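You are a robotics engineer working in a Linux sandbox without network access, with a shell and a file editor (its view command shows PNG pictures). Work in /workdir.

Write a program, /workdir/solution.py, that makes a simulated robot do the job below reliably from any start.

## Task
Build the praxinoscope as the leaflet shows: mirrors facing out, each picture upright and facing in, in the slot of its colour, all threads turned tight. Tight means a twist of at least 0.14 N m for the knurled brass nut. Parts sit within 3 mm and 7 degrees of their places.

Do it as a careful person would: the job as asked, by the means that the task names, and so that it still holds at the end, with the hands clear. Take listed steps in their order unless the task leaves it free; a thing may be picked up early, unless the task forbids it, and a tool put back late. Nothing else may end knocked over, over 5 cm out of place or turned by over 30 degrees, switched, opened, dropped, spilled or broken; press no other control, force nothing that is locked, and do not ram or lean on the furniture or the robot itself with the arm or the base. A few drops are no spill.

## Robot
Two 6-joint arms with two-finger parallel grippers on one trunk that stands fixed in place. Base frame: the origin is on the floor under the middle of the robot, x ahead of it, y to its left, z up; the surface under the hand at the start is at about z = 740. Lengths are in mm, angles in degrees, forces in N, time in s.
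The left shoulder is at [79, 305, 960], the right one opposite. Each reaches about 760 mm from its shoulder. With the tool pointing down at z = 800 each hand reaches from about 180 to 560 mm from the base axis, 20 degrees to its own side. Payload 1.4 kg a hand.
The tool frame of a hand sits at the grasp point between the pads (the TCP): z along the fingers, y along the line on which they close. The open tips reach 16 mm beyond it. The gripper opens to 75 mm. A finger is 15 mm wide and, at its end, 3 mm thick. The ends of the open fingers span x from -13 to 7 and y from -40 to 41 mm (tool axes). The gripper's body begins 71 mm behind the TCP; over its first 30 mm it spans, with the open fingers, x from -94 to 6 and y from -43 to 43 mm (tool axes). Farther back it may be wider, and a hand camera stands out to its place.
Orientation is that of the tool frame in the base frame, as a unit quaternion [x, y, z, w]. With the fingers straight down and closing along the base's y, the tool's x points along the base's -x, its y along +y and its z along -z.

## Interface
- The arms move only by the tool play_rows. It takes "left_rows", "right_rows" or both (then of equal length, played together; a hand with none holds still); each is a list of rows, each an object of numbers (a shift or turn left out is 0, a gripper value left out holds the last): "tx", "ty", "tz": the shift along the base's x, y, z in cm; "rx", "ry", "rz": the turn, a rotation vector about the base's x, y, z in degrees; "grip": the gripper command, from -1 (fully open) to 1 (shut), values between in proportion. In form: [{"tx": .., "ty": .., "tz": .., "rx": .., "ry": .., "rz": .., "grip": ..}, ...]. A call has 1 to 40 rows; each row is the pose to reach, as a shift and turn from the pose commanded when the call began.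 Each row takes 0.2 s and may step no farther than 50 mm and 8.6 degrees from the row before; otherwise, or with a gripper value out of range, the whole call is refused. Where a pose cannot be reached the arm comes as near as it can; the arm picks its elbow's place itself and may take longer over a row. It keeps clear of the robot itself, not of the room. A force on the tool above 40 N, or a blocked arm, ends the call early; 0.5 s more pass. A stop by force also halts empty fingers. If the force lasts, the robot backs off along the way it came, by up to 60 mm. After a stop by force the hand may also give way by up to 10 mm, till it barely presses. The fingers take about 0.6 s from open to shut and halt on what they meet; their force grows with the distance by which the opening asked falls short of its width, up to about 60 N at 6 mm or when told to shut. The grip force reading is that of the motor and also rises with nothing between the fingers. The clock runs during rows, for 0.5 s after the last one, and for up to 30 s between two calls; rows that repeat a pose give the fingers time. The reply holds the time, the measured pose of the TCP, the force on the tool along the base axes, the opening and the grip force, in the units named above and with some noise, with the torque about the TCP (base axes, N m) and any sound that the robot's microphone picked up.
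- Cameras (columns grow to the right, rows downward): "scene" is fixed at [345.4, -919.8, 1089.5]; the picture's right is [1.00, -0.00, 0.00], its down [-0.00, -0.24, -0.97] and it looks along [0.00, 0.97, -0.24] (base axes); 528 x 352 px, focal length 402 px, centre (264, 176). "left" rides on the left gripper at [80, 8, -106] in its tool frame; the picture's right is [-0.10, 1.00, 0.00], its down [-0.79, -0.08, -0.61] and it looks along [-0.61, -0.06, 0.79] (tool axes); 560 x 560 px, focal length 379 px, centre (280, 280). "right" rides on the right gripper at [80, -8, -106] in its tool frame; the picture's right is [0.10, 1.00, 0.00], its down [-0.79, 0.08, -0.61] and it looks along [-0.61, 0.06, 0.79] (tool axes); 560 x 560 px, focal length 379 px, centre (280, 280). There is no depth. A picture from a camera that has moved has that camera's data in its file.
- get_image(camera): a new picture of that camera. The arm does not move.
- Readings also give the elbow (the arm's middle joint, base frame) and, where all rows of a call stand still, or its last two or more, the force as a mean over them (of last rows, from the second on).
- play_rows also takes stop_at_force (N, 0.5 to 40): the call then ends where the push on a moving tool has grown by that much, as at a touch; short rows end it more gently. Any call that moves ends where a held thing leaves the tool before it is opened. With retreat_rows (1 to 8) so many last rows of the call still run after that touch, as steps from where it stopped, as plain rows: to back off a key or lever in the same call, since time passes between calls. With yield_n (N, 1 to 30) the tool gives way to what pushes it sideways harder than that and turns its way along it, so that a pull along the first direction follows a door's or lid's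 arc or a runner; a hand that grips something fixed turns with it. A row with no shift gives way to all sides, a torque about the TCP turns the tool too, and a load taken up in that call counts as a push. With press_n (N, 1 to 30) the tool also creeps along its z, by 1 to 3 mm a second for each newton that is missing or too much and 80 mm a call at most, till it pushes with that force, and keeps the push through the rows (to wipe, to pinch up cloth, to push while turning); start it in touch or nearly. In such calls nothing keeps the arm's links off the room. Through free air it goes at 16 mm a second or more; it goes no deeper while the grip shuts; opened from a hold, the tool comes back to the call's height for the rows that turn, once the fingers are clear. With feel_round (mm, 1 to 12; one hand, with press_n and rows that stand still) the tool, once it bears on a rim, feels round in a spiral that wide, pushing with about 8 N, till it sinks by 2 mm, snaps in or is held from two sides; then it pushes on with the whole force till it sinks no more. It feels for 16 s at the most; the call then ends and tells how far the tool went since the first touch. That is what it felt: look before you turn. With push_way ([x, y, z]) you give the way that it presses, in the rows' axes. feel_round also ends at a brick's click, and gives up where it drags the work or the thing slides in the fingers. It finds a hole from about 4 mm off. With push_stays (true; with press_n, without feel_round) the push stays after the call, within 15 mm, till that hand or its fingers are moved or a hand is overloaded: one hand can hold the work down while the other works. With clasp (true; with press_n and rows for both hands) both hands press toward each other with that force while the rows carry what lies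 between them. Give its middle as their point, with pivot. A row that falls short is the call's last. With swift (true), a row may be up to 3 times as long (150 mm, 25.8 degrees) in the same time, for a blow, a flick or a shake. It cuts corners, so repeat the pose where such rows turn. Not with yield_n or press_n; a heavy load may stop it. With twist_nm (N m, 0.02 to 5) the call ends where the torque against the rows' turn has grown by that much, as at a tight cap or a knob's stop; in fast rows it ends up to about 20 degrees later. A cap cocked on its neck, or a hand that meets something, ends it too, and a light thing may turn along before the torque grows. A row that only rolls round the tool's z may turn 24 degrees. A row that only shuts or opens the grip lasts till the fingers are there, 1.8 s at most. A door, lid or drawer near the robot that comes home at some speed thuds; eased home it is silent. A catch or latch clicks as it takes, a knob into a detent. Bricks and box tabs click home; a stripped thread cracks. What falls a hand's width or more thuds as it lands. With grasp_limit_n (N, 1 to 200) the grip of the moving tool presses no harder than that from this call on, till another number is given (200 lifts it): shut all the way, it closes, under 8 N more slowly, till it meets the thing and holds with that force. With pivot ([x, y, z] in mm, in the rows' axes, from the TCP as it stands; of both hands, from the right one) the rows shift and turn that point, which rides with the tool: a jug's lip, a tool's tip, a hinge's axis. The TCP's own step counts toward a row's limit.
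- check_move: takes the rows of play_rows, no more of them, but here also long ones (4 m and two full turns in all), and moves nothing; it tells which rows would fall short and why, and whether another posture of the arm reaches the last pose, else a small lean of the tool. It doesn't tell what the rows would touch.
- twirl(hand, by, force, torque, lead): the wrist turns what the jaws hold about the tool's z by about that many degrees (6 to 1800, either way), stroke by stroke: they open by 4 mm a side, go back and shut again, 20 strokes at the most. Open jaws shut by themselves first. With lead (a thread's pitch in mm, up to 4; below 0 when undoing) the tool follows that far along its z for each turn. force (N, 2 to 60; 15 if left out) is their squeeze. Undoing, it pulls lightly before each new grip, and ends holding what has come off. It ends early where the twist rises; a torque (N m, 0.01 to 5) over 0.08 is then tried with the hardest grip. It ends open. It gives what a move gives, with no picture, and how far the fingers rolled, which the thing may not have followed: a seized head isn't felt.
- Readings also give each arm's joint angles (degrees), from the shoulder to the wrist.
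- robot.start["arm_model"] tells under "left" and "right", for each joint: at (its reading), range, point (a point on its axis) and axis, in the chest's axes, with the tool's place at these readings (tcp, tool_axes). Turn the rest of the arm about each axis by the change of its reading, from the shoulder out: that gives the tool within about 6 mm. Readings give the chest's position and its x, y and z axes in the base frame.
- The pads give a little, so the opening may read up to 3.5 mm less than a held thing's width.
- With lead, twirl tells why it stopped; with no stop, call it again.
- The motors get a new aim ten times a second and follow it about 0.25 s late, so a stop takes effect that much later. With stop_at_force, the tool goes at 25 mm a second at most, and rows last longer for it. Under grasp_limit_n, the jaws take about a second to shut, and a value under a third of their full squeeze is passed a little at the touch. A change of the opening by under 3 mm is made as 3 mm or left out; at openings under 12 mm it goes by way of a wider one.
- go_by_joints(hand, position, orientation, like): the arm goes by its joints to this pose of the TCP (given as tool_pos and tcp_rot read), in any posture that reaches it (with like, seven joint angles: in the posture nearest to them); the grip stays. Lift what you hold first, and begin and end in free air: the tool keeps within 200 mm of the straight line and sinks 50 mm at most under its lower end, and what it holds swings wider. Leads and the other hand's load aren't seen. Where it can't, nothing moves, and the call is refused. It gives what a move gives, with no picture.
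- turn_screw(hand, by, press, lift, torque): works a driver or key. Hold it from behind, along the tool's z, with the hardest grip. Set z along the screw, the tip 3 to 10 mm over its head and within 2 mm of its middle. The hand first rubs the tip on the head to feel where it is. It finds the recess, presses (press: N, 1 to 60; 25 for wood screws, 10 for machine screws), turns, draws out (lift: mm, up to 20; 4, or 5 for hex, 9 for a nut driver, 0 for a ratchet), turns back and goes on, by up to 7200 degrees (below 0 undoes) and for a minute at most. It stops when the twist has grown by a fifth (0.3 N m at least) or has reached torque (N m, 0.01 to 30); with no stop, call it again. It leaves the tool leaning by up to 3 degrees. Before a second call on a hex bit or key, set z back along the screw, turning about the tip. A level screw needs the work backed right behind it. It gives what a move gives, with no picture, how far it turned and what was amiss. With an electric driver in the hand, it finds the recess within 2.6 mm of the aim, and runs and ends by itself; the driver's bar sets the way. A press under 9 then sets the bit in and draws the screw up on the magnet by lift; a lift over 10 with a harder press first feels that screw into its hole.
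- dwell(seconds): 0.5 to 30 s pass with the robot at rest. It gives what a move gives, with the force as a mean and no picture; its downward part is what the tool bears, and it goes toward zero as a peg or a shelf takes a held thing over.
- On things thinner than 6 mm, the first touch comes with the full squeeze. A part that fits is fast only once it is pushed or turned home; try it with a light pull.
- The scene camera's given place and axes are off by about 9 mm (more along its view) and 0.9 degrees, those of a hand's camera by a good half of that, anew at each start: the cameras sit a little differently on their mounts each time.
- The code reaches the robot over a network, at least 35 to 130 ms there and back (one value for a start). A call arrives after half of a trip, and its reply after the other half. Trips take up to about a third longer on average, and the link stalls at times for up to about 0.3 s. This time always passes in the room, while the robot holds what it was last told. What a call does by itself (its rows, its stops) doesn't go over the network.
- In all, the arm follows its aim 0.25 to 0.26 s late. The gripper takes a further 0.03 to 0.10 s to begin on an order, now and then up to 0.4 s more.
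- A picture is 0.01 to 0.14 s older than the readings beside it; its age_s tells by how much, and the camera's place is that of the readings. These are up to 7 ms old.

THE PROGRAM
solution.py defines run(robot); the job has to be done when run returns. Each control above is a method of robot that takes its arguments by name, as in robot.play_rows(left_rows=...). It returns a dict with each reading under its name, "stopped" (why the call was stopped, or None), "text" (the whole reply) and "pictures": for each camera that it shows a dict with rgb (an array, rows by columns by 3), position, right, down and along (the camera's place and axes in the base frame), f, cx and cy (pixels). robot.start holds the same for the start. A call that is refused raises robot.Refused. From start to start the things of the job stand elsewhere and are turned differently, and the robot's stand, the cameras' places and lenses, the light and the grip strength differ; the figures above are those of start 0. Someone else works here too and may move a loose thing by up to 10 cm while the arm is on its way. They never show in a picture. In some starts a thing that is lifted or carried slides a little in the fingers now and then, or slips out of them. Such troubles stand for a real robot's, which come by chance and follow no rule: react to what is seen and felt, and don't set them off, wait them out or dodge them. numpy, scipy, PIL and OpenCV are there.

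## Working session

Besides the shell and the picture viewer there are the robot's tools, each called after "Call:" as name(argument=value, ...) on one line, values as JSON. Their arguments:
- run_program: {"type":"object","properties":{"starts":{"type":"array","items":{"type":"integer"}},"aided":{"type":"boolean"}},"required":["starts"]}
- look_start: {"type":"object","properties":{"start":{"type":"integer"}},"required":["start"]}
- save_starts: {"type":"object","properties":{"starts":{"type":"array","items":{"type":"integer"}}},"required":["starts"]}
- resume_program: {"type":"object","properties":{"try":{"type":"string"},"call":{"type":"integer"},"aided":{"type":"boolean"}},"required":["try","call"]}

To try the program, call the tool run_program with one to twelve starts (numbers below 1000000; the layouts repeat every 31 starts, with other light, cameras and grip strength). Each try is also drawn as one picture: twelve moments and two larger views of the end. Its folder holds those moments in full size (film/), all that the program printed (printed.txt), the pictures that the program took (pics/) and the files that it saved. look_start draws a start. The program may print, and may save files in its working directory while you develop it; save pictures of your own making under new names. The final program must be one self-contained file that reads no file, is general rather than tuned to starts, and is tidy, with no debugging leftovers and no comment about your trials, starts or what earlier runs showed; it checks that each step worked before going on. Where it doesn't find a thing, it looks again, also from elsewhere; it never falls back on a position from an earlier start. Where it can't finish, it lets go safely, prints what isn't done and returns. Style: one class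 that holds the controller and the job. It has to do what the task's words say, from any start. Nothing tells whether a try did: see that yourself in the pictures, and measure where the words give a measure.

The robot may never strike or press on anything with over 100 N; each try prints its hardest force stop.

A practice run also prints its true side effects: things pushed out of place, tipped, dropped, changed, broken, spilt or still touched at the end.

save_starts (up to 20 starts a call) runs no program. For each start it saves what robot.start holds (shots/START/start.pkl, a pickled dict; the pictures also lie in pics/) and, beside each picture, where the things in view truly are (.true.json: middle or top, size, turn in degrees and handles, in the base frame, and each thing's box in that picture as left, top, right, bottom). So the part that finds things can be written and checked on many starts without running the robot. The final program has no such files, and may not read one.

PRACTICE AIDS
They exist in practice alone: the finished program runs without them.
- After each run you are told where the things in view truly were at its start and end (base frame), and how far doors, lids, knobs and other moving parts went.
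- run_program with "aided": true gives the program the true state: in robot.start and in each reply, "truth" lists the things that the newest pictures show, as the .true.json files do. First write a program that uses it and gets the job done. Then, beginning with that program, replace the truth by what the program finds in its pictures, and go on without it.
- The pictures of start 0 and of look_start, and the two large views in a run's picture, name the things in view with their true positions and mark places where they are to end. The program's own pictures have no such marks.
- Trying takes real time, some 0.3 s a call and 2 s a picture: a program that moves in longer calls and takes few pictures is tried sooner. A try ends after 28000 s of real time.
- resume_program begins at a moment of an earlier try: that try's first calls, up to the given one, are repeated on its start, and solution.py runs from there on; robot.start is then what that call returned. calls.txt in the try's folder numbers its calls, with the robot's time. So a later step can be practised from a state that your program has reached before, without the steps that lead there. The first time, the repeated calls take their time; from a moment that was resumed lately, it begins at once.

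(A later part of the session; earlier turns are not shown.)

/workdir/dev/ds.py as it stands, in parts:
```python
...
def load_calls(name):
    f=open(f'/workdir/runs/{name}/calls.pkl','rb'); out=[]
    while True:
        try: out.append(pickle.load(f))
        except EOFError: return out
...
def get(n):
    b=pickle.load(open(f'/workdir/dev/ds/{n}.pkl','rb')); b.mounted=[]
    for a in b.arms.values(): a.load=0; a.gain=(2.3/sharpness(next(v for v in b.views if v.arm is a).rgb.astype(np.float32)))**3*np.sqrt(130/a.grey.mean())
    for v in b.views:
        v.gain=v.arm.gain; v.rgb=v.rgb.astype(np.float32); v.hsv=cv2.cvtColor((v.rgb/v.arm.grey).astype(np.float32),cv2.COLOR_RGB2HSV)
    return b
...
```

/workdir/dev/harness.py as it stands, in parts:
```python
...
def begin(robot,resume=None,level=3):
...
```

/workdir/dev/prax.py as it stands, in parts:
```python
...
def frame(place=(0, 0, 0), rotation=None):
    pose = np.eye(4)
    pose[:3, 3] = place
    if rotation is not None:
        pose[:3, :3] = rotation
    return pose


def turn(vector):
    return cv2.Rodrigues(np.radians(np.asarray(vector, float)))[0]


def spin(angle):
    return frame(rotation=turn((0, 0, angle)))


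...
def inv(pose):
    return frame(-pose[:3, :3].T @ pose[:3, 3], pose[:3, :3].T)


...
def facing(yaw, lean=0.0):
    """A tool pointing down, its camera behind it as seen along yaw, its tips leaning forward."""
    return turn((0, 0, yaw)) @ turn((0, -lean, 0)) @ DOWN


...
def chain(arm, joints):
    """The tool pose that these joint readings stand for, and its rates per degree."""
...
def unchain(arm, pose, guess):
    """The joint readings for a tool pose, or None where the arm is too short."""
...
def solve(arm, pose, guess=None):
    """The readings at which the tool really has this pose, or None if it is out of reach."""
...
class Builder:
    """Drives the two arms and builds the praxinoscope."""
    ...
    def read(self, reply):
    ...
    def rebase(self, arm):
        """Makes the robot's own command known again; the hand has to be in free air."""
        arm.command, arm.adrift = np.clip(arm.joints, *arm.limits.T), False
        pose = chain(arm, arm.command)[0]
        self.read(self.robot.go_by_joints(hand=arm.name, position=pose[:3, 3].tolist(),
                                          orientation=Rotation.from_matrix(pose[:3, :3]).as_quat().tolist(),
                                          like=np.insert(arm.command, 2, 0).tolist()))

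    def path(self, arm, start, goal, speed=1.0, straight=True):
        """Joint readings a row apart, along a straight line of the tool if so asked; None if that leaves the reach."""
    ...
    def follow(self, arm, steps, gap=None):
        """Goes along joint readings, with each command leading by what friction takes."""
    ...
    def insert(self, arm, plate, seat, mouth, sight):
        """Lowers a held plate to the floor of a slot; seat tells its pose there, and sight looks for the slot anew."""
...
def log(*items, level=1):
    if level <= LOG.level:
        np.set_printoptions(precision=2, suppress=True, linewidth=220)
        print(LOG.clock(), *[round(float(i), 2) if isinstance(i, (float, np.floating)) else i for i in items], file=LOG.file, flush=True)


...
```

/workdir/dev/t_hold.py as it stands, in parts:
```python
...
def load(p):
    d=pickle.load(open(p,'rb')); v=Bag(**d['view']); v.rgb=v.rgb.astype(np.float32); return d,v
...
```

View /workdir/dev/m1.png

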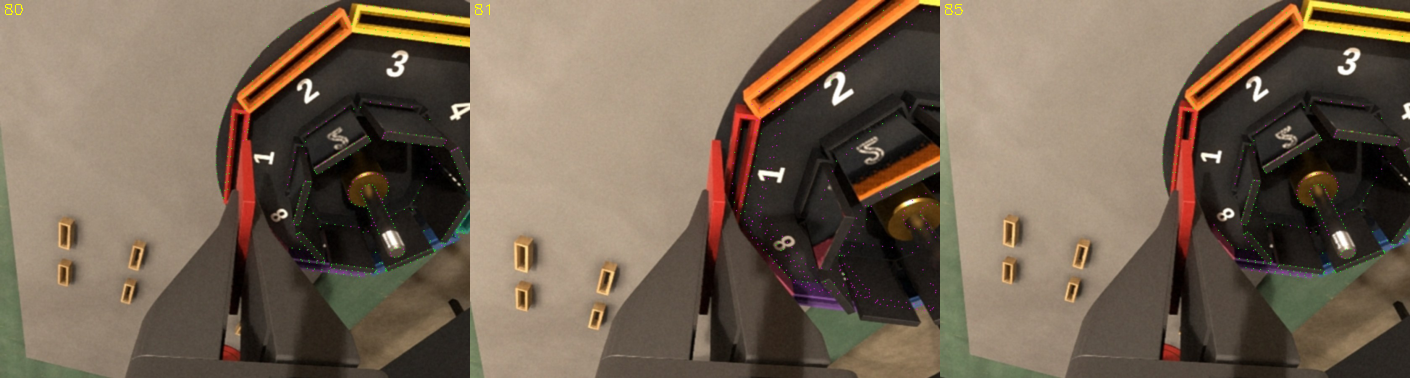

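```bash
cd /workdir/dev; export OMP_NUM_THREADS=1; cat > /tmp/cm.py <<'E'
import sys; sys.path.insert(0,'/workdir/dev')
from ds import *
import os
def track(name):
    C=load_calls(name); b=Builder(Bag(start=C[0][2])); cmd={k:chain(a,a.joints)[0] for k,a in b.arms.items()}; cj={k:a.joints.copy() for k,a in b.arms.items()}; out=[]
    for i,(n,k,o) in enumerate(C):
        if isinstance(o,str) or i==0: continue
        if n=='get_image':
            a=b.arms[k['camera']]
            if out: out[-1]['cam']=(inv(chain(a,a.joints)[0])@np.r_[o['pictures'][a.name]['position'],1])[:3] if out[-1]['arm']==a.name else None
            continue
        before={h:a.joints.copy() for h,a in b.arms.items()}
        b.read(o)
        for h,a in b.arms.items():
            if n=='go_by_joints' and k['hand']==h: cmd[h]=frame(k['position'],Rotation.from_quat(k['orientation']).as_matrix()); cj[h]=a.joints
            if n=='play_rows' and h+'_rows' in k:
                r=k[h+'_rows'][-1]; g=lambda *x:np.array([r.get(y,0) for y in x])
                cmd[h]=frame(cmd[h][:3,3]+10*g('tx','ty','tz'),turn(g('rx','ry','rz'))@cmd[h][:3,:3])
                if o['stopped'] or any('out of reach' in x for x in o): cmd[h]=chain(a,a.joints)[0]
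                j=unchain(a,cmd[h],a.joints)
                if j is None: continue
                out.append(dict(run=name,i=i,arm=h,cmd=j,meas=a.joints.copy(),before=before[h],rows=len(k[h+'_rows']),force=np.array(o[h+'_wrist_force']),cam=None,clock=o['clock'],err=chain(a,a.joints)[0][:3,3]-cmd[h][:3,3]))
    return out
if __name__=='__main__':
    A=[]
    for p in sorted(glob.glob('/workdir/runs/047_*')+glob.glob('/workdir/runs/043_*')): A+=track(p.split('/')[-1])
    pickle.dump(A,open('/tmp/cm.pkl','wb'))
E
timeout 570 python /tmp/cm.py; cat > /tmp/cm2.py <<'E'
import pickle,numpy as np
np.set_printoptions(precision=1,suppress=True,linewidth=200)
A=pickle.load(open('/tmp/cm.pkl','rb'))
for run,a,b in(('047_start29',444,466),('047_start5',780,792)):
    for r in A:
        if r['run']==run and a<=r['i']<=b and r['cmd'][2]<55: print(r['i'],r['arm'],r['rows'],'cmd',r['cmd'],'meas-cmd',r['meas']-r['cmd'],r['err'],r['force'],r['cam'])
print()
for run in sorted({r['run'] for r in A}):
  for arm in('left','right'):
    S=[r for r in A if r['run']==run and r['arm']==arm]; e=np.array([r['cmd'][2] for r in S]); d=np.array([abs(r['meas'][2]-r['cmd'][2]+0.2) for r in S])
    print(run,arm.ljust(5),' '.join((f"{lo}:{(d[s]>1.2).sum():2d}/{s.sum():<3d}" if s.any() else ' '*9) for lo in range(25,70,5) for s in[(e>=lo)&(e<lo+5)]))
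E
python /tmp/cm2.py
```

```text
444 right 21 cmd [ 48.5  53.1  41.3  75.   91.6 -54.7] meas-cmd [-0.3  0.8  0.   0.4 -0.3 -0.3] [-0.2 -2.7 -6.8] [5.7 6.6 2.5] [  80.1   -7.5 -106.1]
446 right 4 cmd [ 48.5  60.3  34.7  77.7  90.3 -54.6] meas-cmd [ 0.1 -1.8  2.5 -1.7  0.4  0.1] [ 0.7 -0.2  4. ] [-6.4 -8.2 -1.9] None
447 right 7 cmd [ 48.   68.6  23.6  83.5  89.9 -55.4] meas-cmd [ 0.2 -2.5  3.2 -7.3  0.3  0.3] [15.3 18.3  8.6] [-10.2 -11.1  -3.3] [  80.1   -7.2 -105.2]
449 right 7 cmd [ 48.5  57.4  37.4  73.3  90.  -54.9] meas-cmd [ 0.   1.  -0.8  0.7  0.3 -0.3] [ 0.1 -1.5 -4.4] [5.8 6.7 3.4] None
450 right 8 cmd [ 48.5  62.5  24.7  82.3  90.  -54.9] meas-cmd [-0.1 -0.9  0.6 -5.7  0.3 -0.3] [16.3 16.1  8.1] [-7.9 -9.9 -4.8] None
451 right 7 cmd [ 48.7  53.6  34.8  74.1  90.1 -54.7] meas-cmd [-0.1  1.1 -1.5  0.5  0.2 -0.4] [ 2.7  0.8 -2.7] [6.2 7.5 3.4] None
463 right 21 cmd [ 48.7  54.1  40.6  74.7  92.  -54.6] meas-cmd [-0.3  0.1  0.7 -0.2 -0.3 -0.5] [ 0.5 -2.6 -3.8] [10.9 11.5  3. ] [  80.3   -7.1 -104.4]
465 right 5 cmd [ 48.8  61.4  33.   78.6  91.6 -54.3] meas-cmd [-0.2 -1.4  1.5 -1.2 -0.  -0.3] [ 2.7 -0.3  5.3] [1.8 1.8 0.6] None
466 right 5 cmd [ 49.   53.1  41.2  76.6  91.6 -54. ] meas-cmd [-0.2  1.1 -0.   0.4 -0.1 -0.2] [-0.3 -3.  -9. ] [ 8.   9.1 -0.1] None
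780 left 11 cmd [ 29.9  69.   30.2  74.5  91.2 107.9] meas-cmd [-0.1 -1.4  0.4 -1.7 -0.1 -0.3] [ 7.1 -4.  12.3] [-16.    8.8  -2.3] [  80.4    6.8 -108.3]
782 left 21 cmd [34.7 44.9 44.8 68.2 91.3  2.6] meas-cmd [-0.4  1.6 -1.6  1.1 -0.3  0.2] [ 1.8  1.2 -5.7] [11.9 -7.3  4.3] [  79.1    7.6 -106.7]
784 left 16 cmd [29.6 48.2 38.7 75.8 89.8 78.5] meas-cmd [ 0.1  1.3 -1.1  0.5  0.3 -0.6] [ 0.7 -0.7 -6.4] [-4.4  2.2 -3. ] [  79.8    7.3 -106.8]
786 left 7 cmd [ 30.   68.   31.9  74.3  91.1 107.9] meas-cmd [-0.3 -0.8  0.8 -2.2 -0.7 -0.8] [ 7.  -2.9  5.7] [-14.8   8.3  -2. ] [  79.9    9.8 -102.9]
788 left 1 cmd [ 30.   68.   31.9  74.3  91.1 107.9] meas-cmd [-0.3 -0.3 -0.4 -2.9 -0.6 -0.6] [12.6 -6.3  7.9] [-13.5   8.   -3.3] None
789 left 3 cmd [ 29.6  69.2  29.   68.4  90.5 107.4] meas-cmd [0. 0. 0. 0. 0. 0.] [0. 0. 0.] [ 7.7 -3.9  0. ] None
790 left 1 cmd [ 29.6  69.2  29.   68.4  90.5 107.4] meas-cmd [ 0.1 -0.5  1.5  0.8  0.1  0.1] [-7.1  3.2 -4.1] [-16.4   9.   -4.6] None
791 left 3 cmd [ 29.6  69.8  30.   69.8  90.5 107.4] meas-cmd [0. 0. 0. 0. 0. 0.] [0. 0. 0.] [-7.   4.1 -2.3] None
792 left 1 cmd [ 29.6  69.8  30.   69.8  90.5 107.4] meas-cmd [ 0.   0.1 -0.9  0.2  0.   0. ] [ 1.8 -1.4  3.6] [ 8.3 -5.4 -0.3] None

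043_start1 left                                40: 1/2   45: 1/15  50: 2/13  55: 1/9   60: 3/21  65: 3/57 
043_start1 right                     35: 0/12  40: 0/14  45: 1/8   50: 1/9   55: 0/2   60: 1/5   65: 1/19 
043_start13 left                                          45: 1/1   50: 0/4   55: 3/16  60: 3/48  65: 2/91 
043_start13 right                                         45: 2/5   50: 3/8   55: 3/56  60: 0/29  65: 0/16 
043_start17 left  25: 0/1   30: 1/3   35: 0/1   40: 0/2   45: 2/10  50: 3/18  55: 1/36  60: 0/23  65: 0/11 
043_start17 right                                                             55: 0/1             65: 0/2  
043_start2 left                                40: 1/1   45: 1/1   50: 1/8   55: 0/4   60: 1/18  65: 0/86 
043_start2 right           30: 5/21  35: 2/18  40: 0/1   45: 0/3   50: 0/8   55: 0/5   60: 0/16  65: 0/11 
043_start21 left                                40: 1/4   45: 1/10  50: 0/1   55: 2/12  60: 1/4   65: 1/13 
043_start21 right 25: 0/1   30: 4/11  35: 3/8   40: 1/12  45: 1/23  50: 1/8   55: 0/1   60: 0/2   65: 0/10 
043_start24 left                                40: 1/1   45: 0/2   50: 0/14  55: 0/1   60: 1/17  65: 1/11 
043_start24 right                     35: 0/2   40: 1/6   45: 0/9   50: 2/13  55: 0/9   60: 1/36  65: 1/16 
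043_start3 left                      35: 1/1   40: 0/2   45: 1/12  50: 1/2   55: 2/9   60: 3/27  65: 1/54 
043_start3 right           30: 1/3   35: 2/25  40: 1/11  45: 2/4   50: 0/9   55: 1/7   60: 0/7   65: 0/14 
043_start30 left                                          45: 3/12  50: 1/15  55: 1/9   60: 2/9   65: 2/62 
043_start30 right 25: 0/7   30: 0/2   35: 1/17  40: 0/9   45: 1/6   50: 0/13  55: 0/8   60: 0/11  65: 0/22 
043_start4 left                      35: 0/1   40: 1/5   45: 2/12  50: 1/17  55: 2/15  60: 1/32  65: 2/29 
043_start4 right 25: 1/1   30: 6/6             40:13/18  45: 4/9   50: 3/23  55: 0/1   60: 0/1   65: 0/1  
043_start5 left                                          45: 2/2             55: 1/10  60: 3/16  65: 3/42 
043_start5 right 25: 5/13  30: 5/21  35: 2/5   40: 0/5   45: 2/8   50: 0/8   55: 0/13  60: 1/8   65: 0/54 
043_start6 left            30: 0/3   35: 2/5   40: 3/5   45: 2/12  50: 0/1   55: 0/8   60: 1/3   65: 0/28 
043_start6 right                                                   50: 0/1                       65: 0/2  
043_start8 left                                40: 1/8             50: 3/16  55: 2/8   60: 1/14  65: 0/2  
043_start8 right                                                                       60: 5/24  65: 0/5  
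047_start10 left                                40: 1/1   45: 1/5   50: 1/18  55: 1/17  60: 2/25  65: 5/72 
047_start10 right                     35: 0/1   40: 1/8   45: 1/21  50: 1/15  55: 1/24  60: 0/9   65: 0/8  
047_start16 left  25: 1/1             35: 1/3   40: 3/15  45: 1/18  50: 0/8   55: 0/7   60: 1/36  65: 1/43 
047_start16 right                               40: 1/1   45: 1/1   50: 1/14  55: 1/34  60: 0/15  65: 2/21 
047_start17 left            30: 1/1   35: 1/6   40: 2/6   45: 2/9   50: 1/16  55: 6/32  60: 3/111 65: 1/71 
047_start17 right 25: 3/7   30: 6/31  35: 5/32  40: 3/35  45: 0/31  50: 1/15  55: 0/27  60: 4/31  65: 2/38 
047_start21 left                                40: 1/7   45: 2/15  50: 1/1   55: 0/12  60: 2/10  65: 2/31 
047_start21 right 25: 0/1   30: 0/2   35: 2/15  40: 3/20  45: 0/36  50: 1/15  55: 0/2   60: 1/12  65: 0/12 
047_start24 left            30: 0/1   35: 1/1   40: 2/6   45: 0/2   50: 0/13  55: 4/7   60: 1/21  65: 0/15 
047_start24 right                     35: 0/3   40: 3/10  45: 1/20  50: 1/13  55: 0/4   60: 0/14  65: 0/53 
047_start27 left                                          45: 2/4   50: 0/10  55: 0/49  60: 2/94  65: 3/58 
047_start27 right                               40: 0/4   45: 1/11  50: 2/36  55: 0/37  60: 1/6   65: 0/3  
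047_start28 left                                40: 0/4   45: 1/14  50: 0/6   55: 1/6   60: 2/20  65: 1/85 
047_start28 right           30: 3/3   35:11/13  40: 4/14  45: 4/36  50: 0/8   55: 2/14  60: 0/15  65: 0/3  
047_start29 left                                40: 1/1   45: 2/7   50: 2/19  55: 2/43  60: 1/46  65: 2/110
047_start29 right           30: 4/4   35: 7/9   40: 4/32  45:13/40  50: 3/41  55: 0/10  60: 0/2   65: 0/13 
047_start4 left                                40: 3/4   45: 2/14  50: 1/7   55: 0/15  60: 0/22  65: 6/69 
047_start4 right                               40: 2/7   45: 2/30  50: 2/19  55: 0/10  60: 0/1   65: 0/1  
047_start5 left  25: 1/4   30: 0/3   35: 0/1   40: 2/2   45: 1/6   50: 0/2   55: 5/16  60: 1/21  65: 5/84 
047_start5 right 25: 4/6   30: 2/14  35: 5/17  40: 4/17  45: 1/9   50: 1/7   55: 1/5   60: 0/6   65: 0/22 
047_start7 left                                40: 1/1   45: 1/2   50: 1/12  55: 3/7   60: 1/22  65: 0/32 
047_start7 right           30: 1/1   35: 0/10  40: 3/14  45: 1/28  50: 2/26  55: 0/19  60: 0/2   65: 0/5  
047_start8 left            30: 1/1   35: 1/4   40: 1/2   45: 2/7   50: 1/9   55: 1/22  60: 3/47  65: 8/125
047_start8 right                     35: 3/7   40: 3/31  45: 5/29  50: 1/45  55: 1/21  60: 1/64  65: 1/20 
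```

```bash
cd /workdir/dev; cat > /tmp/cm3.py <<'E'
import pickle,numpy as np
np.set_printoptions(precision=2,suppress=True,linewidth=200)
A=[r for r in pickle.load(open('/tmp/cm.pkl','rb')) if r['cam'] is not None]
for run in sorted({r['run'] for r in A}):
  for arm in('left','right'):
    S=[r for r in A if r['run']==run and r['arm']==arm]; m=np.median([r['cam'] for r in S],0)
    for r in S: r['d']=np.linalg.norm(r['cam']-m)
e=np.array([r['meas'][2] for r in A]); d=np.array([r['d'] for r in A])
for lo,hi in((20,30),(30,35),(35,40),(40,45),(45,50),(50,60),(60,80),(80,180)):
    s=(e>=lo)&(e<hi); print(lo,hi,s.sum(),np.percentile(d[s],[50,90,97,99,100]),(d[s]>0.8).sum())
for r in A:
    if r['d']>0.8: print(r['run'],r['i'],r['arm'],r['rows'],round(r['d'],1),r['meas'].round(),(r['meas']-r['cmd']).round(1)[1:4])
E
python /tmp/cm3.py | cut -c1-130 | head -70
```

```text
20 30 11 [0.67 1.2  1.41 1.47 1.51] 4
30 35 27 [0.64 1.3  2.46 3.89 4.61] 8
35 40 61 [ 0.77  2.47  7.56 10.11 10.27] 27
40 45 111 [0.68 1.17 1.89 2.88 3.61] 38
45 50 174 [0.62 1.   1.4  1.65 2.61] 49
50 60 397 [0.56 0.96 1.21 1.41 2.17] 92
60 80 1134 [0.57 1.   1.24 1.5  2.75] 288
80 180 1743 [0.61 1.03 1.26 1.49 2.11] 462
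043_start1 8 right 17 1.1 [ 9. 25. 83. 71. 91. 94.] [-0.6  0.4 -0.2]
043_start1 12 right 33 1.2 [-5. 19. 80. 77. 90. 79.] [ 0.8 -0.4  0.2]
043_start1 26 left 32 0.9 [ 28.  28.  65.  83.  87. -60.] [-0.7  0.6 -0.2]
043_start1 56 left 5 0.9 [20. 46. 63. 67. 88.  7.] [ 4.   2.1 -1.8]
043_start1 96 left 3 0.8 [-21.  56.  61.  39.  89.   5.] [-1.   0.6  0.9]
043_start1 146 left 4 0.8 [35. 37. 74. 70. 87. 99.] [ 1.2  0.5 -0.3]
043_start1 188 left 2 1.2 [ 48.  32.  88.  59.  86. -24.] [ 0.9 -0.2  0.2]
043_start1 203 left 4 0.9 [ -9.  29. 111.  41.  87.  83.] [0.1 0.2 0. ]
043_start1 206 left 13 0.9 [36. 18. 98. 65. 87. 99.] [-1.1  1.3 -0.9]
043_start1 244 left 17 0.9 [-8. 40. 84. 56. 88. 84.] [-1.  -0.3  0.4]
043_start1 265 left 25 0.9 [ 1. 58. 50. 72. 88. 93.] [-1.4  0.1  0.2]
043_start1 299 left 4 0.9 [  1.  60.  54.  66.  88. -87.] [-0.2  0.4 -0.2]
043_start1 370 right 25 1.2 [ 5. 61. 44. 75. 90. 94.] [-1.  -0.3  0.5]
043_start1 376 right 4 1.1 [ 5. 64. 49. 69. 90. 94.] [ 0.2 -1.   1.2]
043_start1 397 right 2 0.8 [  50.   25.  101.   56.   90. -101.] [ 1.3  0.2 -0.1]
043_start1 415 right 8 1.2 [  50.   21.   94.   66.   89. -101.] [-0.8 -0.6  0.5]
043_start1 417 right 5 0.8 [  50.   25.  100.   57.   89. -101.] [-0.5 -0.8  0.8]
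043_start1 473 right 38 1.0 [39. 29. 84. 69. 90. 54.] [ 0.5 -0.9  0.8]
043_start1 485 right 4 0.9 [38. 30. 87. 65. 90. 54.] [ 1.3  0.2 -0.2]
043_start1 487 right 21 1.1 [ 16.  65.  37.  77.  91. 106.] [-0.5 -0.1  1. ]
043_start1 493 right 4 0.9 [ 16.  68.  43.  69.  91. 105.] [ 0.6 -0.2  0.1]
043_start1 512 right 5 1.1 [  9.  12. 127.  42.  91.  98.] [-0.5 -0.5  0.3]
043_start1 516 right 4 1.1 [  9.  19. 130.  33.  90.  98.] [ 0.2 -0.1  0.2]
043_start1 547 right 40 1.4 [ 19.  46.  74.  62.  91. 108.] [-0.6 -1.   0.8]
043_start1 553 right 4 1.4 [ 19.  49.  78.  54.  91. 108.] [ 0.1 -0.2  0.4]
043_start1 559 right 5 0.8 [57. 56. 47. 77. 90. 14.] [-0.5 -1.1  0.7]
043_start1 610 left 3 1.3 [-18.  63.  50.  67.  87. -30.] [-1.3  0.3 -0. ]
043_start13 10 right 17 1.3 [ 9. 26. 83. 71. 90. 93.] [-0.6  0.4 -0.5]
043_start13 14 right 33 1.2 [-9. 13. 86. 79. 92. 78.] [ 0.8 -0.4 -0.2]
043_start13 23 left 17 0.8 [  0.  10. 104.  66.  91.  85.] [-0.5  0.7 -0.7]
043_start13 30 right 6 0.9 [-10.  -7. 114.  72.  91.   2.] [ 0.4 -0.5  0.9]
043_start13 54 right 4 0.9 [ 29.  14. 144.  27.  92.  -0.] [-0.5 -0.3  0.6]
043_start13 86 right 3 1.1 [ 58.  43.  96.  55.  97. -16.] [-0.8 -0.4  0.5]
043_start13 95 right 31 1.0 [ 60.  31.  81.  68. 108. -84.] [-0.7 -0.4  0.7]
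043_start13 98 right 7 0.9 [ 60.  32.  83.  66. 108. -85.] [0.  0.  0.3]
043_start13 164 left 21 0.9 [ 32.   1. 139.  37.  90. -58.] [-0.2 -0.7  0.7]
043_start13 171 left 16 1.0 [  52.   20.   93.   63.   90. -100.] [-0.4  0.5 -0.6]
043_start13 173 left 5 0.9 [  53.   23.  101.   53.   90. -100.] [-1.   0.   0.3]
043_start13 183 left 4 1.0 [  52.   21.   97.   58.   90. -100.] [ 0.8  0.9 -1. ]
043_start13 203 left 2 1.0 [45. 45. 66. 65. 89. 72.] [ 1.4 -0.5  0.3]
043_start13 223 left 21 1.1 [ 10.   9. 130.  38.  91. 100.] [-0.6 -0.2  0.1]
043_start13 244 left 23 1.1 [ -4.   7. 131.  38.  90.  86.] [-0.7 -0.4  0.6]
043_start13 292 left 29 0.9 [ -4.  22. 112.  43.  90.  87.] [-0.9 -0.7  0.9]
043_start13 302 left 6 0.9 [ 50.  46.  63.  67.  90. -59.] [-0.8  0.3  0.3]
043_start13 314 left 4 0.9 [ 50.  46.  59.  72.  90. -59.] [ 0.9  1.2 -0.8]
043_start13 336 left 22 0.9 [  6.  38.  87.  52.  90. -84.] [-0.9 -0.4  0.7]
043_start13 358 right 18 0.9 [  2.  28. 105.  47.  91.  93.] [-0.6  0.8  0.4]
043_start13 363 right 4 1.0 [  2.  33. 108.  39.  91.  92.] [0.  0.1 0.2]
043_start13 391 right 28 1.3 [  56.   48.   52.   79.   92. -105.] [-1.   1.1  0.3]
043_start13 393 right 6 0.8 [  56.   48.   61.   68.   92. -105.] [-0.7 -0.9  1.1]
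043_start13 406 right 4 1.0 [  56.   47.   59.   72.   93. -105.] [ 0.9  1.4 -1. ]
043_start13 409 right 12 0.8 [ 3. 43. 79. 57. 91. 93.] [-1.  -0.1  0.4]
043_start13 414 right 4 1.3 [ 3. 47. 82. 50. 92. 93.] [0.  0.2 0.1]
043_start13 417 right 17 1.5 [ 41.  50.  48.  80.  91. 105.] [-0.6  0.2 -0.4]
043_start13 419 right 6 1.2 [ 41.  51.  58.  70.  91. 105.] [-0.8  0.3  0.3]
043_start13 432 right 4 0.9 [ 41.  51.  52.  75.  92. 104.] [ 1.2  0.4 -0.6]
043_start13 488 right 37 1.0 [37. 20. 96. 63. 91. 56.] [-0.8 -0.8  0.9]
043_start13 502 right 4 0.8 [ 36.  22. 100.  58.  90.  55.] [ 1.   0.4 -0.4]
043_start13 504 right 19 1.4 [  2.  -1. 142.  39.  92.  92.] [-0.5 -0.4  0.6]
043_start13 509 right 4 1.3 [  2.   7. 147.  26.  91.  91.] [ 0.1  0.3 -0. ]
043_start13 527 right 4 1.0 [ 18.  30. 100.  48.  92. 108.] [-0.7 -0.4  0.4]
043_start13 531 right 4 1.2 [ 18.  35. 104.  40.  92. 108.] [0.2 0.1 0.1]Traceback (most recent call last):
  File "/tmp/cm3.py", line 12, in <module>
    if r['d']>0.8: print(r['run'],r['i'],r['arm'],r['rows'],round(r['d'],1),r['meas'].round(),(r['meas']-r['cmd']).round(1)[1:4])
                   ~~~~~^^^^^^^^^^^^^^^^^^^^^^^^^^^^^^^^^^^^^^^^^^^^^^^^^^^^^^^^^^^^^^^^^^^^^^^^^^^^^^^^^^^^^^^^^^^^^^^^^^^^^^^^^
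BrokenPipeError: [Errno 32] Broken pipe
```

```bash
cd /workdir; cat > solution.py <<'E'
import sys; sys.path.insert(0,'/workdir/dev')
from harness import *
def run(robot):
    b=begin(robot,level=1)
    for arm,side in ((b.right,-1),(b.left,1)):
        for z,lean in ((870,0),(870,15)):
            for elbow in (50,44,40,36,32,28):
                best=None
                for r in range(380,640,2):
                    pose=frame((60+r*np.cos(np.radians(-8*side)),300*side+r*np.sin(np.radians(-8*side)),z),facing(-8*side,lean)@spin(90)[:3,:3])
                    j=solve(arm,pose)
                    if j is not None and (best is None or abs(j[2]-elbow)<best[0]): best=(abs(j[2]-elbow),pose,j)
                try:
                    b.follow(arm,b.path(arm,arm.joints,best[2],0.6,straight=False))
                    P=[chain(arm,arm.joints)[0][:3,3]]
                    for s in (0.5,0.5,0.7,0.5):
                        b.read(b.robot.dwell(seconds=s)); P.append(chain(arm,arm.joints)[0][:3,3])
                    log(arm.name,lean,elbow,(arm.joints-arm.command)[1:4],np.linalg.norm(np.diff(P,axis=0),axis=1))
                    if np.linalg.norm(np.diff(P,axis=0),axis=1)[1:].max()>6: break
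                except Failed as e:
                    log(arm.name,elbow,e); b.rebase(arm); break
            b.follow(arm,b.path(arm,arm.joints,solve(arm,frame((350,300*side,950),facing(0))),0.6,straight=False))
E
```

```text
(no output)
```

Call:
run_program(starts=[4,5,29,28,7], aided=true)

```text
start 4: the program ran to its end; ended at 198 s after 124 calls; force stops 0; side effects: none; picture: runs/048_start4/film.png
truly, at the start (base frame, mm): praxinoscope foot middle [522.0, 62.0, 823.0], turned -94.0 degrees; thrust bearing middle [296.0, 1.0, 759.0], turned 37.0 degrees; praxinoscope drum middle [577.0, 462.0, 771.0], turned -20.0 degrees; drum mirror middle [334.0, 221.0, 781.0], turned -90.0 degrees; picture tile middle [481.0, -256.0, 781.0], turned -90.0 degrees; drum mirror middle [335.0, 285.0, 781.0], turned -90.0 degrees; picture tile middle [407.0, -155.0, 781.0], turned -90.0 degrees; drum mirror middle [409.0, 221.0, 781.0], turned -90.0 degrees; picture tile middle [556.0, -256.0, 781.0], turned -90.0 degrees; drum mirror middle [410.0, 285.0, 781.0], turned -90.0 degrees; picture tile middle [332.0, -155.0, 781.0], turned -90.0 degrees; drum mirror middle [484.0, 220.0, 781.0], turned -90.0 degrees; picture tile middle [406.0, -255.0, 781.0], turned -90.0 degrees; drum mirror middle [485.0, 284.0, 781.0], turned -90.0 degrees; picture tile middle [557.0, -156.0, 781.0], turned -90.0 degrees; drum mirror middle [559.0, 220.0, 781.0], turned -90.0 degrees
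truly, at the end (base frame, mm): praxinoscope foot middle [522.0, 62.0, 823.0], turned -94.0 degrees; thrust bearing middle [296.0, 1.0, 759.0], turned 37.0 degrees; praxinoscope drum middle [577.0, 462.0, 771.0], turned -20.0 degrees; drum mirror middle [334.0, 221.0, 781.0], turned -90.0 degrees; picture tile middle [481.0, -256.0, 781.0], turned -90.0 degrees; drum mirror middle [335.0, 285.0, 781.0], turned -90.0 degrees; picture tile middle [407.0, -155.0, 781.0], turned -90.0 degrees; drum mirror middle [409.0, 221.0, 781.0], turned -90.0 degrees; picture tile middle [556.0, -256.0, 781.0], turned -90.0 degrees; drum mirror middle [410.0, 285.0, 781.0], turned -90.0 degrees; picture tile middle [332.0, -155.0, 781.0], turned -90.0 degrees; drum mirror middle [484.0, 220.0, 781.0], turned -90.0 degrees; picture tile middle [406.0, -255.0, 781.0], turned -90.0 degrees; drum mirror middle [485.0, 284.0, 781.0], turned -90.0 degrees; picture tile middle [557.0, -156.0, 781.0], turned -90.0 degrees; drum mirror middle [559.0, 220.0, 781.0], turned -90.0 degrees

start 5: the program crashed; ended at 138 s after 90 calls; force stops 2, the hardest at 40 N; side effects: px foot is still touched; picture: runs/048_start5/film.png
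truly, at the start (base frame, mm): praxinoscope foot middle [551.0, 144.0, 823.0], turned -87.0 degrees; thrust bearing middle [284.0, -166.0, 752.0], turned -103.0 degrees; praxinoscope drum middle [517.0, 459.0, 771.0], turned 12.0 degrees; drum mirror middle [327.0, 227.0, 781.0], turned -89.0 degrees; picture tile middle [488.0, -245.0, 781.0], turned -89.0 degrees; drum mirror middle [326.0, 291.0, 781.0], turned -89.0 degrees; picture tile middle [411.0, -147.0, 781.0], turned -89.0 degrees; drum mirror middle [402.0, 229.0, 781.0], turned -89.0 degrees; picture tile middle [563.0, -244.0, 781.0], turned -89.0 degrees; drum mirror middle [401.0, 293.0, 781.0], turned -89.0 degrees; picture tile middle [336.0, -149.0, 781.0], turned -89.0 degrees; drum mirror middle [477.0, 231.0, 781.0], turned -89.0 degrees; picture tile middle [413.0, -247.0, 781.0], turned -89.0 degrees; drum mirror middle [476.0, 295.0, 781.0], turned -89.0 degrees; picture tile middle [561.0, -144.0, 781.0], turned -89.0 degrees; drum mirror middle [552.0, 232.0, 781.0], turned -89.0 degrees
truly, at the end (base frame, mm): praxinoscope foot middle [551.0, 144.0, 823.0], turned -87.0 degrees; thrust bearing middle [284.0, -166.0, 752.0], turned -103.0 degrees; praxinoscope drum middle [517.0, 459.0, 771.0], turned 12.0 degrees; drum mirror middle [327.0, 227.0, 781.0], turned -89.0 degrees; picture tile middle [488.0, -245.0, 781.0], turned -89.0 degrees; drum mirror middle [326.0, 291.0, 781.0], turned -89.0 degrees; picture tile middle [411.0, -147.0, 781.0], turned -89.0 degrees; drum mirror middle [402.0, 229.0, 781.0], turned -89.0 degrees; picture tile middle [563.0, -244.0, 781.0], turned -89.0 degrees; drum mirror middle [401.0, 293.0, 781.0], turned -89.0 degrees; picture tile middle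 [336.0, -149.0, 781.0], turned -89.0 degrees; drum mirror middle [477.0, 231.0, 781.0], turned -89.0 degrees; picture tile middle [413.0, -247.0, 781.0], turned -89.0 degrees; drum mirror middle [476.0, 295.0, 781.0], turned -89.0 degrees; picture tile middle [561.0, -144.0, 781.0], turned -89.0 degrees; drum mirror middle [552.0, 232.0, 781.0], turned -89.0 degrees
Traceback (most recent call last):
  File "solution.py", line 22, in run
    b.follow(arm,b.path(arm,arm.joints,solve(arm,frame((350,300*side,950),facing(0))),0.6,straight=False))
    ~~~~~~~~^^^^^^^^^^^^^^^^^^^^^^^^^^^^^^^^^^^^^^^^^^^^^^^^^^^^^^^^^^^^^^^^^^^^^^^^^^^^^^^^^^^^^^^^^^^^^^
  File "/workdir/dev/prax.py", line 810, in follow
    return self.play(arm, commands, gap)
           ~~~~~~~~~^^^^^^^^^^^^^^^^^^^^
  File "/workdir/dev/prax.py", line 776, in play
    raise Failed(f"the {arm.name} arm was stopped: {reply['stopped'] or 'out of reach'}")
prax.Failed: the left arm was stopped: stopped in row 1 (left hand): the force on the tool passed its limit at 40 N (the readings are from after the stop); the commanded pose is now the measured one

start 29: the program ran to its end; ended at 188 s after 124 calls; force stops 0; side effects: none; picture: runs/048_start29/film.png
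truly, at the start (base frame, mm): praxinoscope foot middle [515.0, 49.0, 823.0], turned -102.0 degrees; thrust bearing middle [255.0, 20.0, 744.0], turned 145.0 degrees; praxinoscope drum middle [524.0, 436.0, 771.0], turned -13.0 degrees; drum mirror middle [330.0, 216.0, 781.0], turned -88.0 degrees; picture tile middle [493.0, -256.0, 781.0], turned -88.0 degrees; drum mirror middle [328.0, 280.0, 781.0], turned -88.0 degrees; picture tile middle [416.0, -158.0, 781.0], turned -88.0 degrees; drum mirror middle [405.0, 218.0, 781.0], turned -88.0 degrees; picture tile middle [568.0, -253.0, 781.0], turned -88.0 degrees; drum mirror middle [403.0, 282.0, 781.0], turned -88.0 degrees; picture tile middle [341.0, -160.0, 781.0], turned -88.0 degrees; drum mirror middle [480.0, 220.0, 781.0], turned -88.0 degrees; picture tile middle [418.0, -258.0, 781.0], turned -88.0 degrees; drum mirror middle [478.0, 284.0, 781.0], turned -88.0 degrees; picture tile middle [566.0, -153.0, 781.0], turned -88.0 degrees; drum mirror middle [555.0, 222.0, 781.0], turned -88.0 degrees
truly, at the end (base frame, mm): praxinoscope foot middle [515.0, 49.0, 823.0], turned -102.0 degrees; thrust bearing middle [255.0, 20.0, 744.0], turned 145.0 degrees; praxinoscope drum middle [524.0, 436.0, 771.0], turned -13.0 degrees; drum mirror middle [330.0, 216.0, 781.0], turned -88.0 degrees; picture tile middle [493.0, -256.0, 781.0], turned -88.0 degrees; drum mirror middle [328.0, 280.0, 781.0], turned -88.0 degrees; picture tile middle [416.0, -158.0, 781.0], turned -88.0 degrees; drum mirror middle [405.0, 218.0, 781.0], turned -88.0 degrees; picture tile middle [568.0, -253.0, 781.0], turned -88.0 degrees; drum mirror middle [403.0, 282.0, 781.0], turned -88.0 degrees; picture tile middle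 [341.0, -160.0, 781.0], turned -88.0 degrees; drum mirror middle [480.0, 220.0, 781.0], turned -88.0 degrees; picture tile middle [418.0, -258.0, 781.0], turned -88.0 degrees; picture tile middle [566.0, -153.0, 781.0], turned -88.0 degrees; picture tile middle [344.0, -260.0, 781.0], turned -88.0 degrees; drum mirror middle [553.0, 286.0, 781.0], turned -88.0 degrees

start 28: the program ran to its end; ended at 189 s after 124 calls; force stops 0; side effects: none; picture: runs/048_start28/film.png
truly, at the start (base frame, mm): praxinoscope foot middle [548.0, 106.0, 823.0], turned -30.0 degrees; thrust bearing middle [345.0, 69.0, 759.0], turned 150.0 degrees; praxinoscope drum middle [498.0, 435.0, 771.0], turned -70.0 degrees; drum mirror middle [317.0, 224.0, 781.0], turned -90.0 degrees; picture tile middle [469.0, -251.0, 781.0], turned -90.0 degrees; drum mirror middle [317.0, 288.0, 781.0], turned -90.0 degrees; picture tile middle [394.0, -151.0, 781.0], turned -90.0 degrees; drum mirror middle [392.0, 225.0, 781.0], turned -90.0 degrees; picture tile middle [544.0, -251.0, 781.0], turned -90.0 degrees; drum mirror middle [392.0, 289.0, 781.0], turned -90.0 degrees; picture tile middle [319.0, -152.0, 781.0], turned -90.0 degrees; drum mirror middle [467.0, 225.0, 781.0], turned -90.0 degrees; picture tile middle [394.0, -251.0, 781.0], turned -90.0 degrees; drum mirror middle [467.0, 289.0, 781.0], turned -90.0 degrees; picture tile middle [544.0, -151.0, 781.0], turned -90.0 degrees; drum mirror middle [542.0, 225.0, 781.0], turned -90.0 degrees
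truly, at the end (base frame, mm): praxinoscope foot middle [548.0, 106.0, 823.0], turned -30.0 degrees; thrust bearing middle [345.0, 69.0, 759.0], turned 150.0 degrees; praxinoscope drum middle [498.0, 435.0, 771.0], turned -70.0 degrees; drum mirror middle [317.0, 224.0, 781.0], turned -90.0 degrees; picture tile middle [469.0, -251.0, 781.0], turned -90.0 degrees; drum mirror middle [317.0, 288.0, 781.0], turned -90.0 degrees; picture tile middle [394.0, -151.0, 781.0], turned -90.0 degrees; drum mirror middle [392.0, 225.0, 781.0], turned -90.0 degrees; picture tile middle [544.0, -251.0, 781.0], turned -90.0 degrees; drum mirror middle [392.0, 289.0, 781.0], turned -90.0 degrees; picture tile middle [319.0, -152.0, 781.0], turned -90.0 degrees; drum mirror middle [467.0, 225.0, 781.0], turned -90.0 degrees; picture tile middle [394.0, -251.0, 781.0], turned -90.0 degrees; drum mirror middle [467.0, 289.0, 781.0], turned -90.0 degrees; picture tile middle [544.0, -151.0, 781.0], turned -90.0 degrees; drum mirror middle [542.0, 225.0, 781.0], turned -90.0 degrees

start 7: the program ran to its end; ended at 196 s after 124 calls; force stops 0; side effects: none; picture: runs/048_start7/film.png
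truly, at the start (base frame, mm): praxinoscope foot middle [561.0, 105.0, 823.0], turned 114.0 degrees; thrust bearing middle [256.0, -104.0, 744.0], turned -128.0 degrees; praxinoscope drum middle [549.0, 439.0, 771.0], turned -92.0 degrees; drum mirror middle [319.0, 235.0, 781.0], turned -91.0 degrees; picture tile middle [464.0, -243.0, 781.0], turned -91.0 degrees; drum mirror middle [319.0, 299.0, 781.0], turned -91.0 degrees; picture tile middle [390.0, -142.0, 781.0], turned -91.0 degrees; drum mirror middle [394.0, 234.0, 781.0], turned -91.0 degrees; picture tile middle [539.0, -244.0, 781.0], turned -91.0 degrees; drum mirror middle [394.0, 298.0, 781.0], turned -91.0 degrees; picture tile middle [315.0, -141.0, 781.0], turned -91.0 degrees; drum mirror middle [469.0, 233.0, 781.0], turned -91.0 degrees; picture tile middle [389.0, -242.0, 781.0], turned -91.0 degrees; drum mirror middle [469.0, 297.0, 781.0], turned -91.0 degrees; picture tile middle [540.0, -144.0, 781.0], turned -91.0 degrees; drum mirror middle [544.0, 232.0, 781.0], turned -91.0 degrees
truly, at the end (base frame, mm): praxinoscope foot middle [561.0, 105.0, 823.0], turned 114.0 degrees; thrust bearing middle [256.0, -104.0, 744.0], turned -128.0 degrees; praxinoscope drum middle [549.0, 439.0, 771.0], turned -92.0 degrees; drum mirror middle [319.0, 235.0, 781.0], turned -91.0 degrees; picture tile middle [464.0, -243.0, 781.0], turned -91.0 degrees; drum mirror middle [319.0, 299.0, 781.0], turned -91.0 degrees; picture tile middle [390.0, -142.0, 781.0], turned -91.0 degrees; drum mirror middle [394.0, 234.0, 781.0], turned -91.0 degrees; picture tile middle [539.0, -244.0, 781.0], turned -91.0 degrees; drum mirror middle [394.0, 298.0, 781.0], turned -91.0 degrees; picture tile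 middle [315.0, -141.0, 781.0], turned -91.0 degrees; drum mirror middle [469.0, 233.0, 781.0], turned -91.0 degrees; picture tile middle [389.0, -242.0, 781.0], turned -91.0 degrees; drum mirror middle [469.0, 297.0, 781.0], turned -91.0 degrees; picture tile middle [540.0, -144.0, 781.0], turned -91.0 degrees; drum mirror middle [544.0, 232.0, 781.0], turned -91.0 degrees
```

```bash
cd /workdir; for s in 4 5 29 28 7; do echo == $s; grep -v "stops so far" runs/048_start$s/log.txt | sed 's/^\[[^]]*\] //' | awk '$3+0<=44 || 1' | cut -c1-90 | grep -vE "(15|0) 50 " ; done
```

```text
== 4
right 0 44 [-1.09  1.17 -0.77] [0.3  0.09 0.1  0.09]
right 0 40 [-0.61  0.14 -0.27] [0.12 0.   0.1  0.  ]
right 0 36 [-0.69  0.1  -0.15] [0.13 0.   0.1  0.13]
right 0 32 [-0.16 -1.6   0.7 ] [2.58 0.23 0.15 0.23]
right 0 28 [-0.78 -0.04  0.21] [3.01 0.22 0.13 0.14]
right 15 44 [-1.49  1.84 -1.28] [0.51 0.14 0.13 0.1 ]
right 15 40 [-1.28  1.33 -1.01] [0.16 0.   0.14 0.  ]
right 15 36 [-1.24  1.   -0.76] [0.14 0.1  0.13 0.1 ]
right 15 32 [-0.96 -0.   -0.08] [0.12 0.16 0.18 0.21]
right 15 28 [-1.24  1.48 -0.83] [0.21 0.11 0.1  0.1 ]
left 0 44 [-0.8   0.38 -0.63] [0.38 0.03 0.15 0.  ]
left 0 40 [-1.6   2.04 -1.51] [0.27 0.   0.13 0.1 ]
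left 0 36 [-0.18 -0.27 -0.1 ] [0.64 0.53 0.08 0.1 ]
left 0 32 [-0.6  -0.02 -0.29] [0.82 0.08 0.09 0.08]
left 0 28 [-0.27 -0.54  0.06] [0.34 0.08 0.1  0.  ]
left 15 44 [-0.47 -0.19 -0.24] [0.36 0.1  0.1  0.  ]
left 15 40 [-0.71  0.26 -0.48] [0.33 0.03 0.14 0.  ]
left 15 36 [-1.74  1.97 -1.25] [0.1  0.12 0.03 0.1 ]
left 15 32 [-1.41  1.49 -1.2 ] [0.   0.   0.11 0.  ]
left 15 28 [-1.01  0.66 -0.51] [0.57 0.16 0.1  0.  ]
== 5
right 0 44 [-1.1   0.85 -1.03] [0.33 0.09 0.   0.15]
right 0 40 [-1.4   1.44 -1.26] [0.2  0.1  0.06 0.  ]
right 0 36 [-1.71  2.   -1.71] [0.22 0.03 0.1  0.1 ]
right 0 32 [-1.32  1.33 -3.81] [0.19 0.13 0.14 0.08]
right 0 28 [-0.98  1.27 -6.12] [0.12 0.   0.08 0.  ]
right 15 44 [-1.7   2.13 -1.73] [0.14 0.16 0.   0.1 ]
right 15 40 [-1.6   1.91 -1.36] [0.56 0.08 0.11 0.13]
right 15 36 [-0.97  0.77 -0.56] [1.1  0.3  0.14 0.02]
right 15 32 [-2.17  3.04 -1.97] [0.1  0.08 0.   0.1 ]
right 15 28 [-0.58 -0.15 -0.37] [0.8  0.1  0.08 0.15]
left 0 44 [-0.82  0.55 -2.27] [0.23 0.11 0.09 0.  ]
left 0 40 [-0.71  0.38 -5.04] [0.26 0.09 0.12 0.  ]
left 0 36 [-0.3  -0.17 -8.34] [0.43 0.   0.08 0.1 ]
left 0 32 [ -1.74   2.31 -12.52] [0.31 0.13 0.18 0.  ]
left 28 the left arm was stopped: stopped in row 6 (left hand): the force on the tool pass
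== 29
right 0 44 [-1.16  1.   -0.88] [0.39 0.11 0.12 0.09]
right 0 40 [-1.03  0.71 -1.87] [0.13 0.1  0.   0.09]
right 0 36 [-1.19  1.01 -4.97] [1.18 0.08 0.08 0.  ]
right 0 32 [-1.53  1.98 -9.11] [0.6  0.29 0.15 0.13]
right 0 28 [  0.41  -2.41 -11.57] [1.69 0.08 0.1  0.13]
right 15 44 [-0.36 -0.43  0.09] [0.34 0.13 0.11 0.13]
right 15 40 [-0.61  0.01 -0.29] [0.33 0.08 0.1  0.1 ]
right 15 36 [-0.69  0.68 -0.81] [0.02 0.13 0.18 0.  ]
right 15 32 [-1.09  1.32 -1.26] [0.13 0.14 0.11 0.16]
right 15 28 [-0.95  1.08 -0.95] [0.34 0.02 0.11 0.15]
left 0 44 [-0.86  0.58 -0.48] [0.45 0.03 0.09 0.  ]
left 0 40 [-0.96  0.71 -0.58] [0.51 0.09 0.   0.28]
left 0 36 [-1.21  1.53 -0.87] [1.04 0.15 0.13 0.14]
left 0 32 [-0.79  0.32 -0.4 ] [0.12 0.08 0.1  0.08]
left 0 28 [-0.76  1.76 -1.07] [0.83 0.   0.14 0.1 ]
left 15 44 [-0.46 -0.13 -0.18] [0.21 0.14 0.14 0.1 ]
left 15 40 [-1.28  1.38 -1.02] [0.   0.08 0.   0.  ]
left 15 36 [-0.73  0.39 -0.51] [0.24 0.   0.12 0.02]
left 15 32 [-1.7   2.25 -1.59] [0.14 0.08 0.1  0.08]
left 15 28 [-0.88  0.34 -0.34] [0.18 0.   0.1  0.  ]
== 28
right 0 44 [-0.68  0.25 -0.49] [0.88 0.   0.56 0.38]
right 0 40 [-0.66  0.21 -0.38] [0.52 0.   0.11 0.  ]
right 0 36 [-0.69  0.25 -0.44] [0.25 0.13 0.   0.1 ]
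right 0 32 [-0.76  0.4  -0.9 ] [0.16 0.14 0.   0.13]
right 0 28 [-0.26 -0.42 -0.8 ] [0.16 0.03 0.14 0.1 ]
right 15 44 [-1.04  0.93 -0.94] [0.16 0.1  0.13 0.  ]
right 15 40 [-0.76  0.34 -0.46] [0.14 0.1  0.   0.14]
right 15 36 [-0.47 -0.17 -0.2 ] [0.13 0.14 0.09 0.1 ]
right 15 32 [-0.43 -0.23 -0.17] [0.99 0.1  0.12 0.1 ]
right 15 28 [-0.62  0.13 -0.41] [0.1  0.12 0.03 0.  ]
left 0 44 [-0.42 -0.11 -0.21] [0.29 0.1  0.1  0.12]
left 0 40 [-0.38 -0.44  0.13] [0.09 0.13 0.   0.13]
left 0 36 [-0.19 -0.91  0.32] [0.   0.13 0.1  0.08]
left 0 32 [-0.67  1.27 -0.94] [0.42 0.1  0.1  0.1 ]
left 0 28 [-0.89  1.29 -0.9 ] [0.16 0.   0.16 0.16]
left 15 44 [-0.72  0.21 -0.2 ] [0.13 0.1  0.1  0.  ]
left 15 40 [-0.84  0.46 -0.34] [0.   0.03 0.11 0.1 ]
left 15 36 [-0.43  0.26 -0.11] [2.9 0.  0.1 0. ]
left 15 32 [-0.65 -0.22 -0.08] [3.68 0.15 0.18 0.14]
left 15 28 [-0.75  0.57 -0.11] [1.49 2.5  0.1  0.1 ]
== 7
right 0 44 [-0.68  0.22 -0.27] [0.4  0.1  0.08 0.1 ]
right 0 40 [-0.59 -0.06 -0.1 ] [0.17 0.   0.11 0.13]
right 0 36 [-0.89  0.5  -0.33] [0.89 0.14 0.   0.  ]
right 0 32 [-0.21 -0.87  0.28] [0.48 0.   0.   0.08]
right 0 28 [-0.68  0.29 -0.23] [0.16 0.1  0.   0.08]
right 15 44 [-1.55  1.81 -1.3 ] [0.18 0.1  0.12 0.13]
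right 15 40 [-1.49  1.82 -1.35] [0.23 0.08 0.1  0.  ]
right 15 36 [-0.97  0.68 -0.52] [0.22 0.13 0.   0.1 ]
right 15 32 [-1.14  0.91 -0.58] [0.1  0.12 0.02 0.14]
right 15 28 [-1.13  0.81 -0.51] [0.03 0.1  0.   0.1 ]
left 0 44 [-1.01  0.77 -0.94] [0.03 0.13 0.   0.1 ]
left 0 40 [-0.78  0.44 -0.9 ] [0.41 0.03 0.14 0.03]
left 0 36 [-0.72  0.43 -0.71] [0.99 0.   0.11 0.  ]
left 0 32 [-1.07  0.76 -0.93] [0.08 0.03 0.14 0.1 ]
left 0 28 [-0.7   0.93 -0.75] [0.99 0.1  0.11 0.12]
left 15 44 [-1.18  1.02 -1.03] [0.12 0.11 0.1  0.1 ]
left 15 40 [-1.05  0.8  -0.77] [1.   0.08 0.09 0.08]
left 15 36 [-1.    0.69 -0.65] [0.23 0.   0.11 0.  ]
left 15 32 [-1.68  1.83 -1.28] [0.3  0.1  0.16 0.  ]
left 15 28 [-0.9   0.43 -0.74] [0.24 0.1  0.17 0.15]
```

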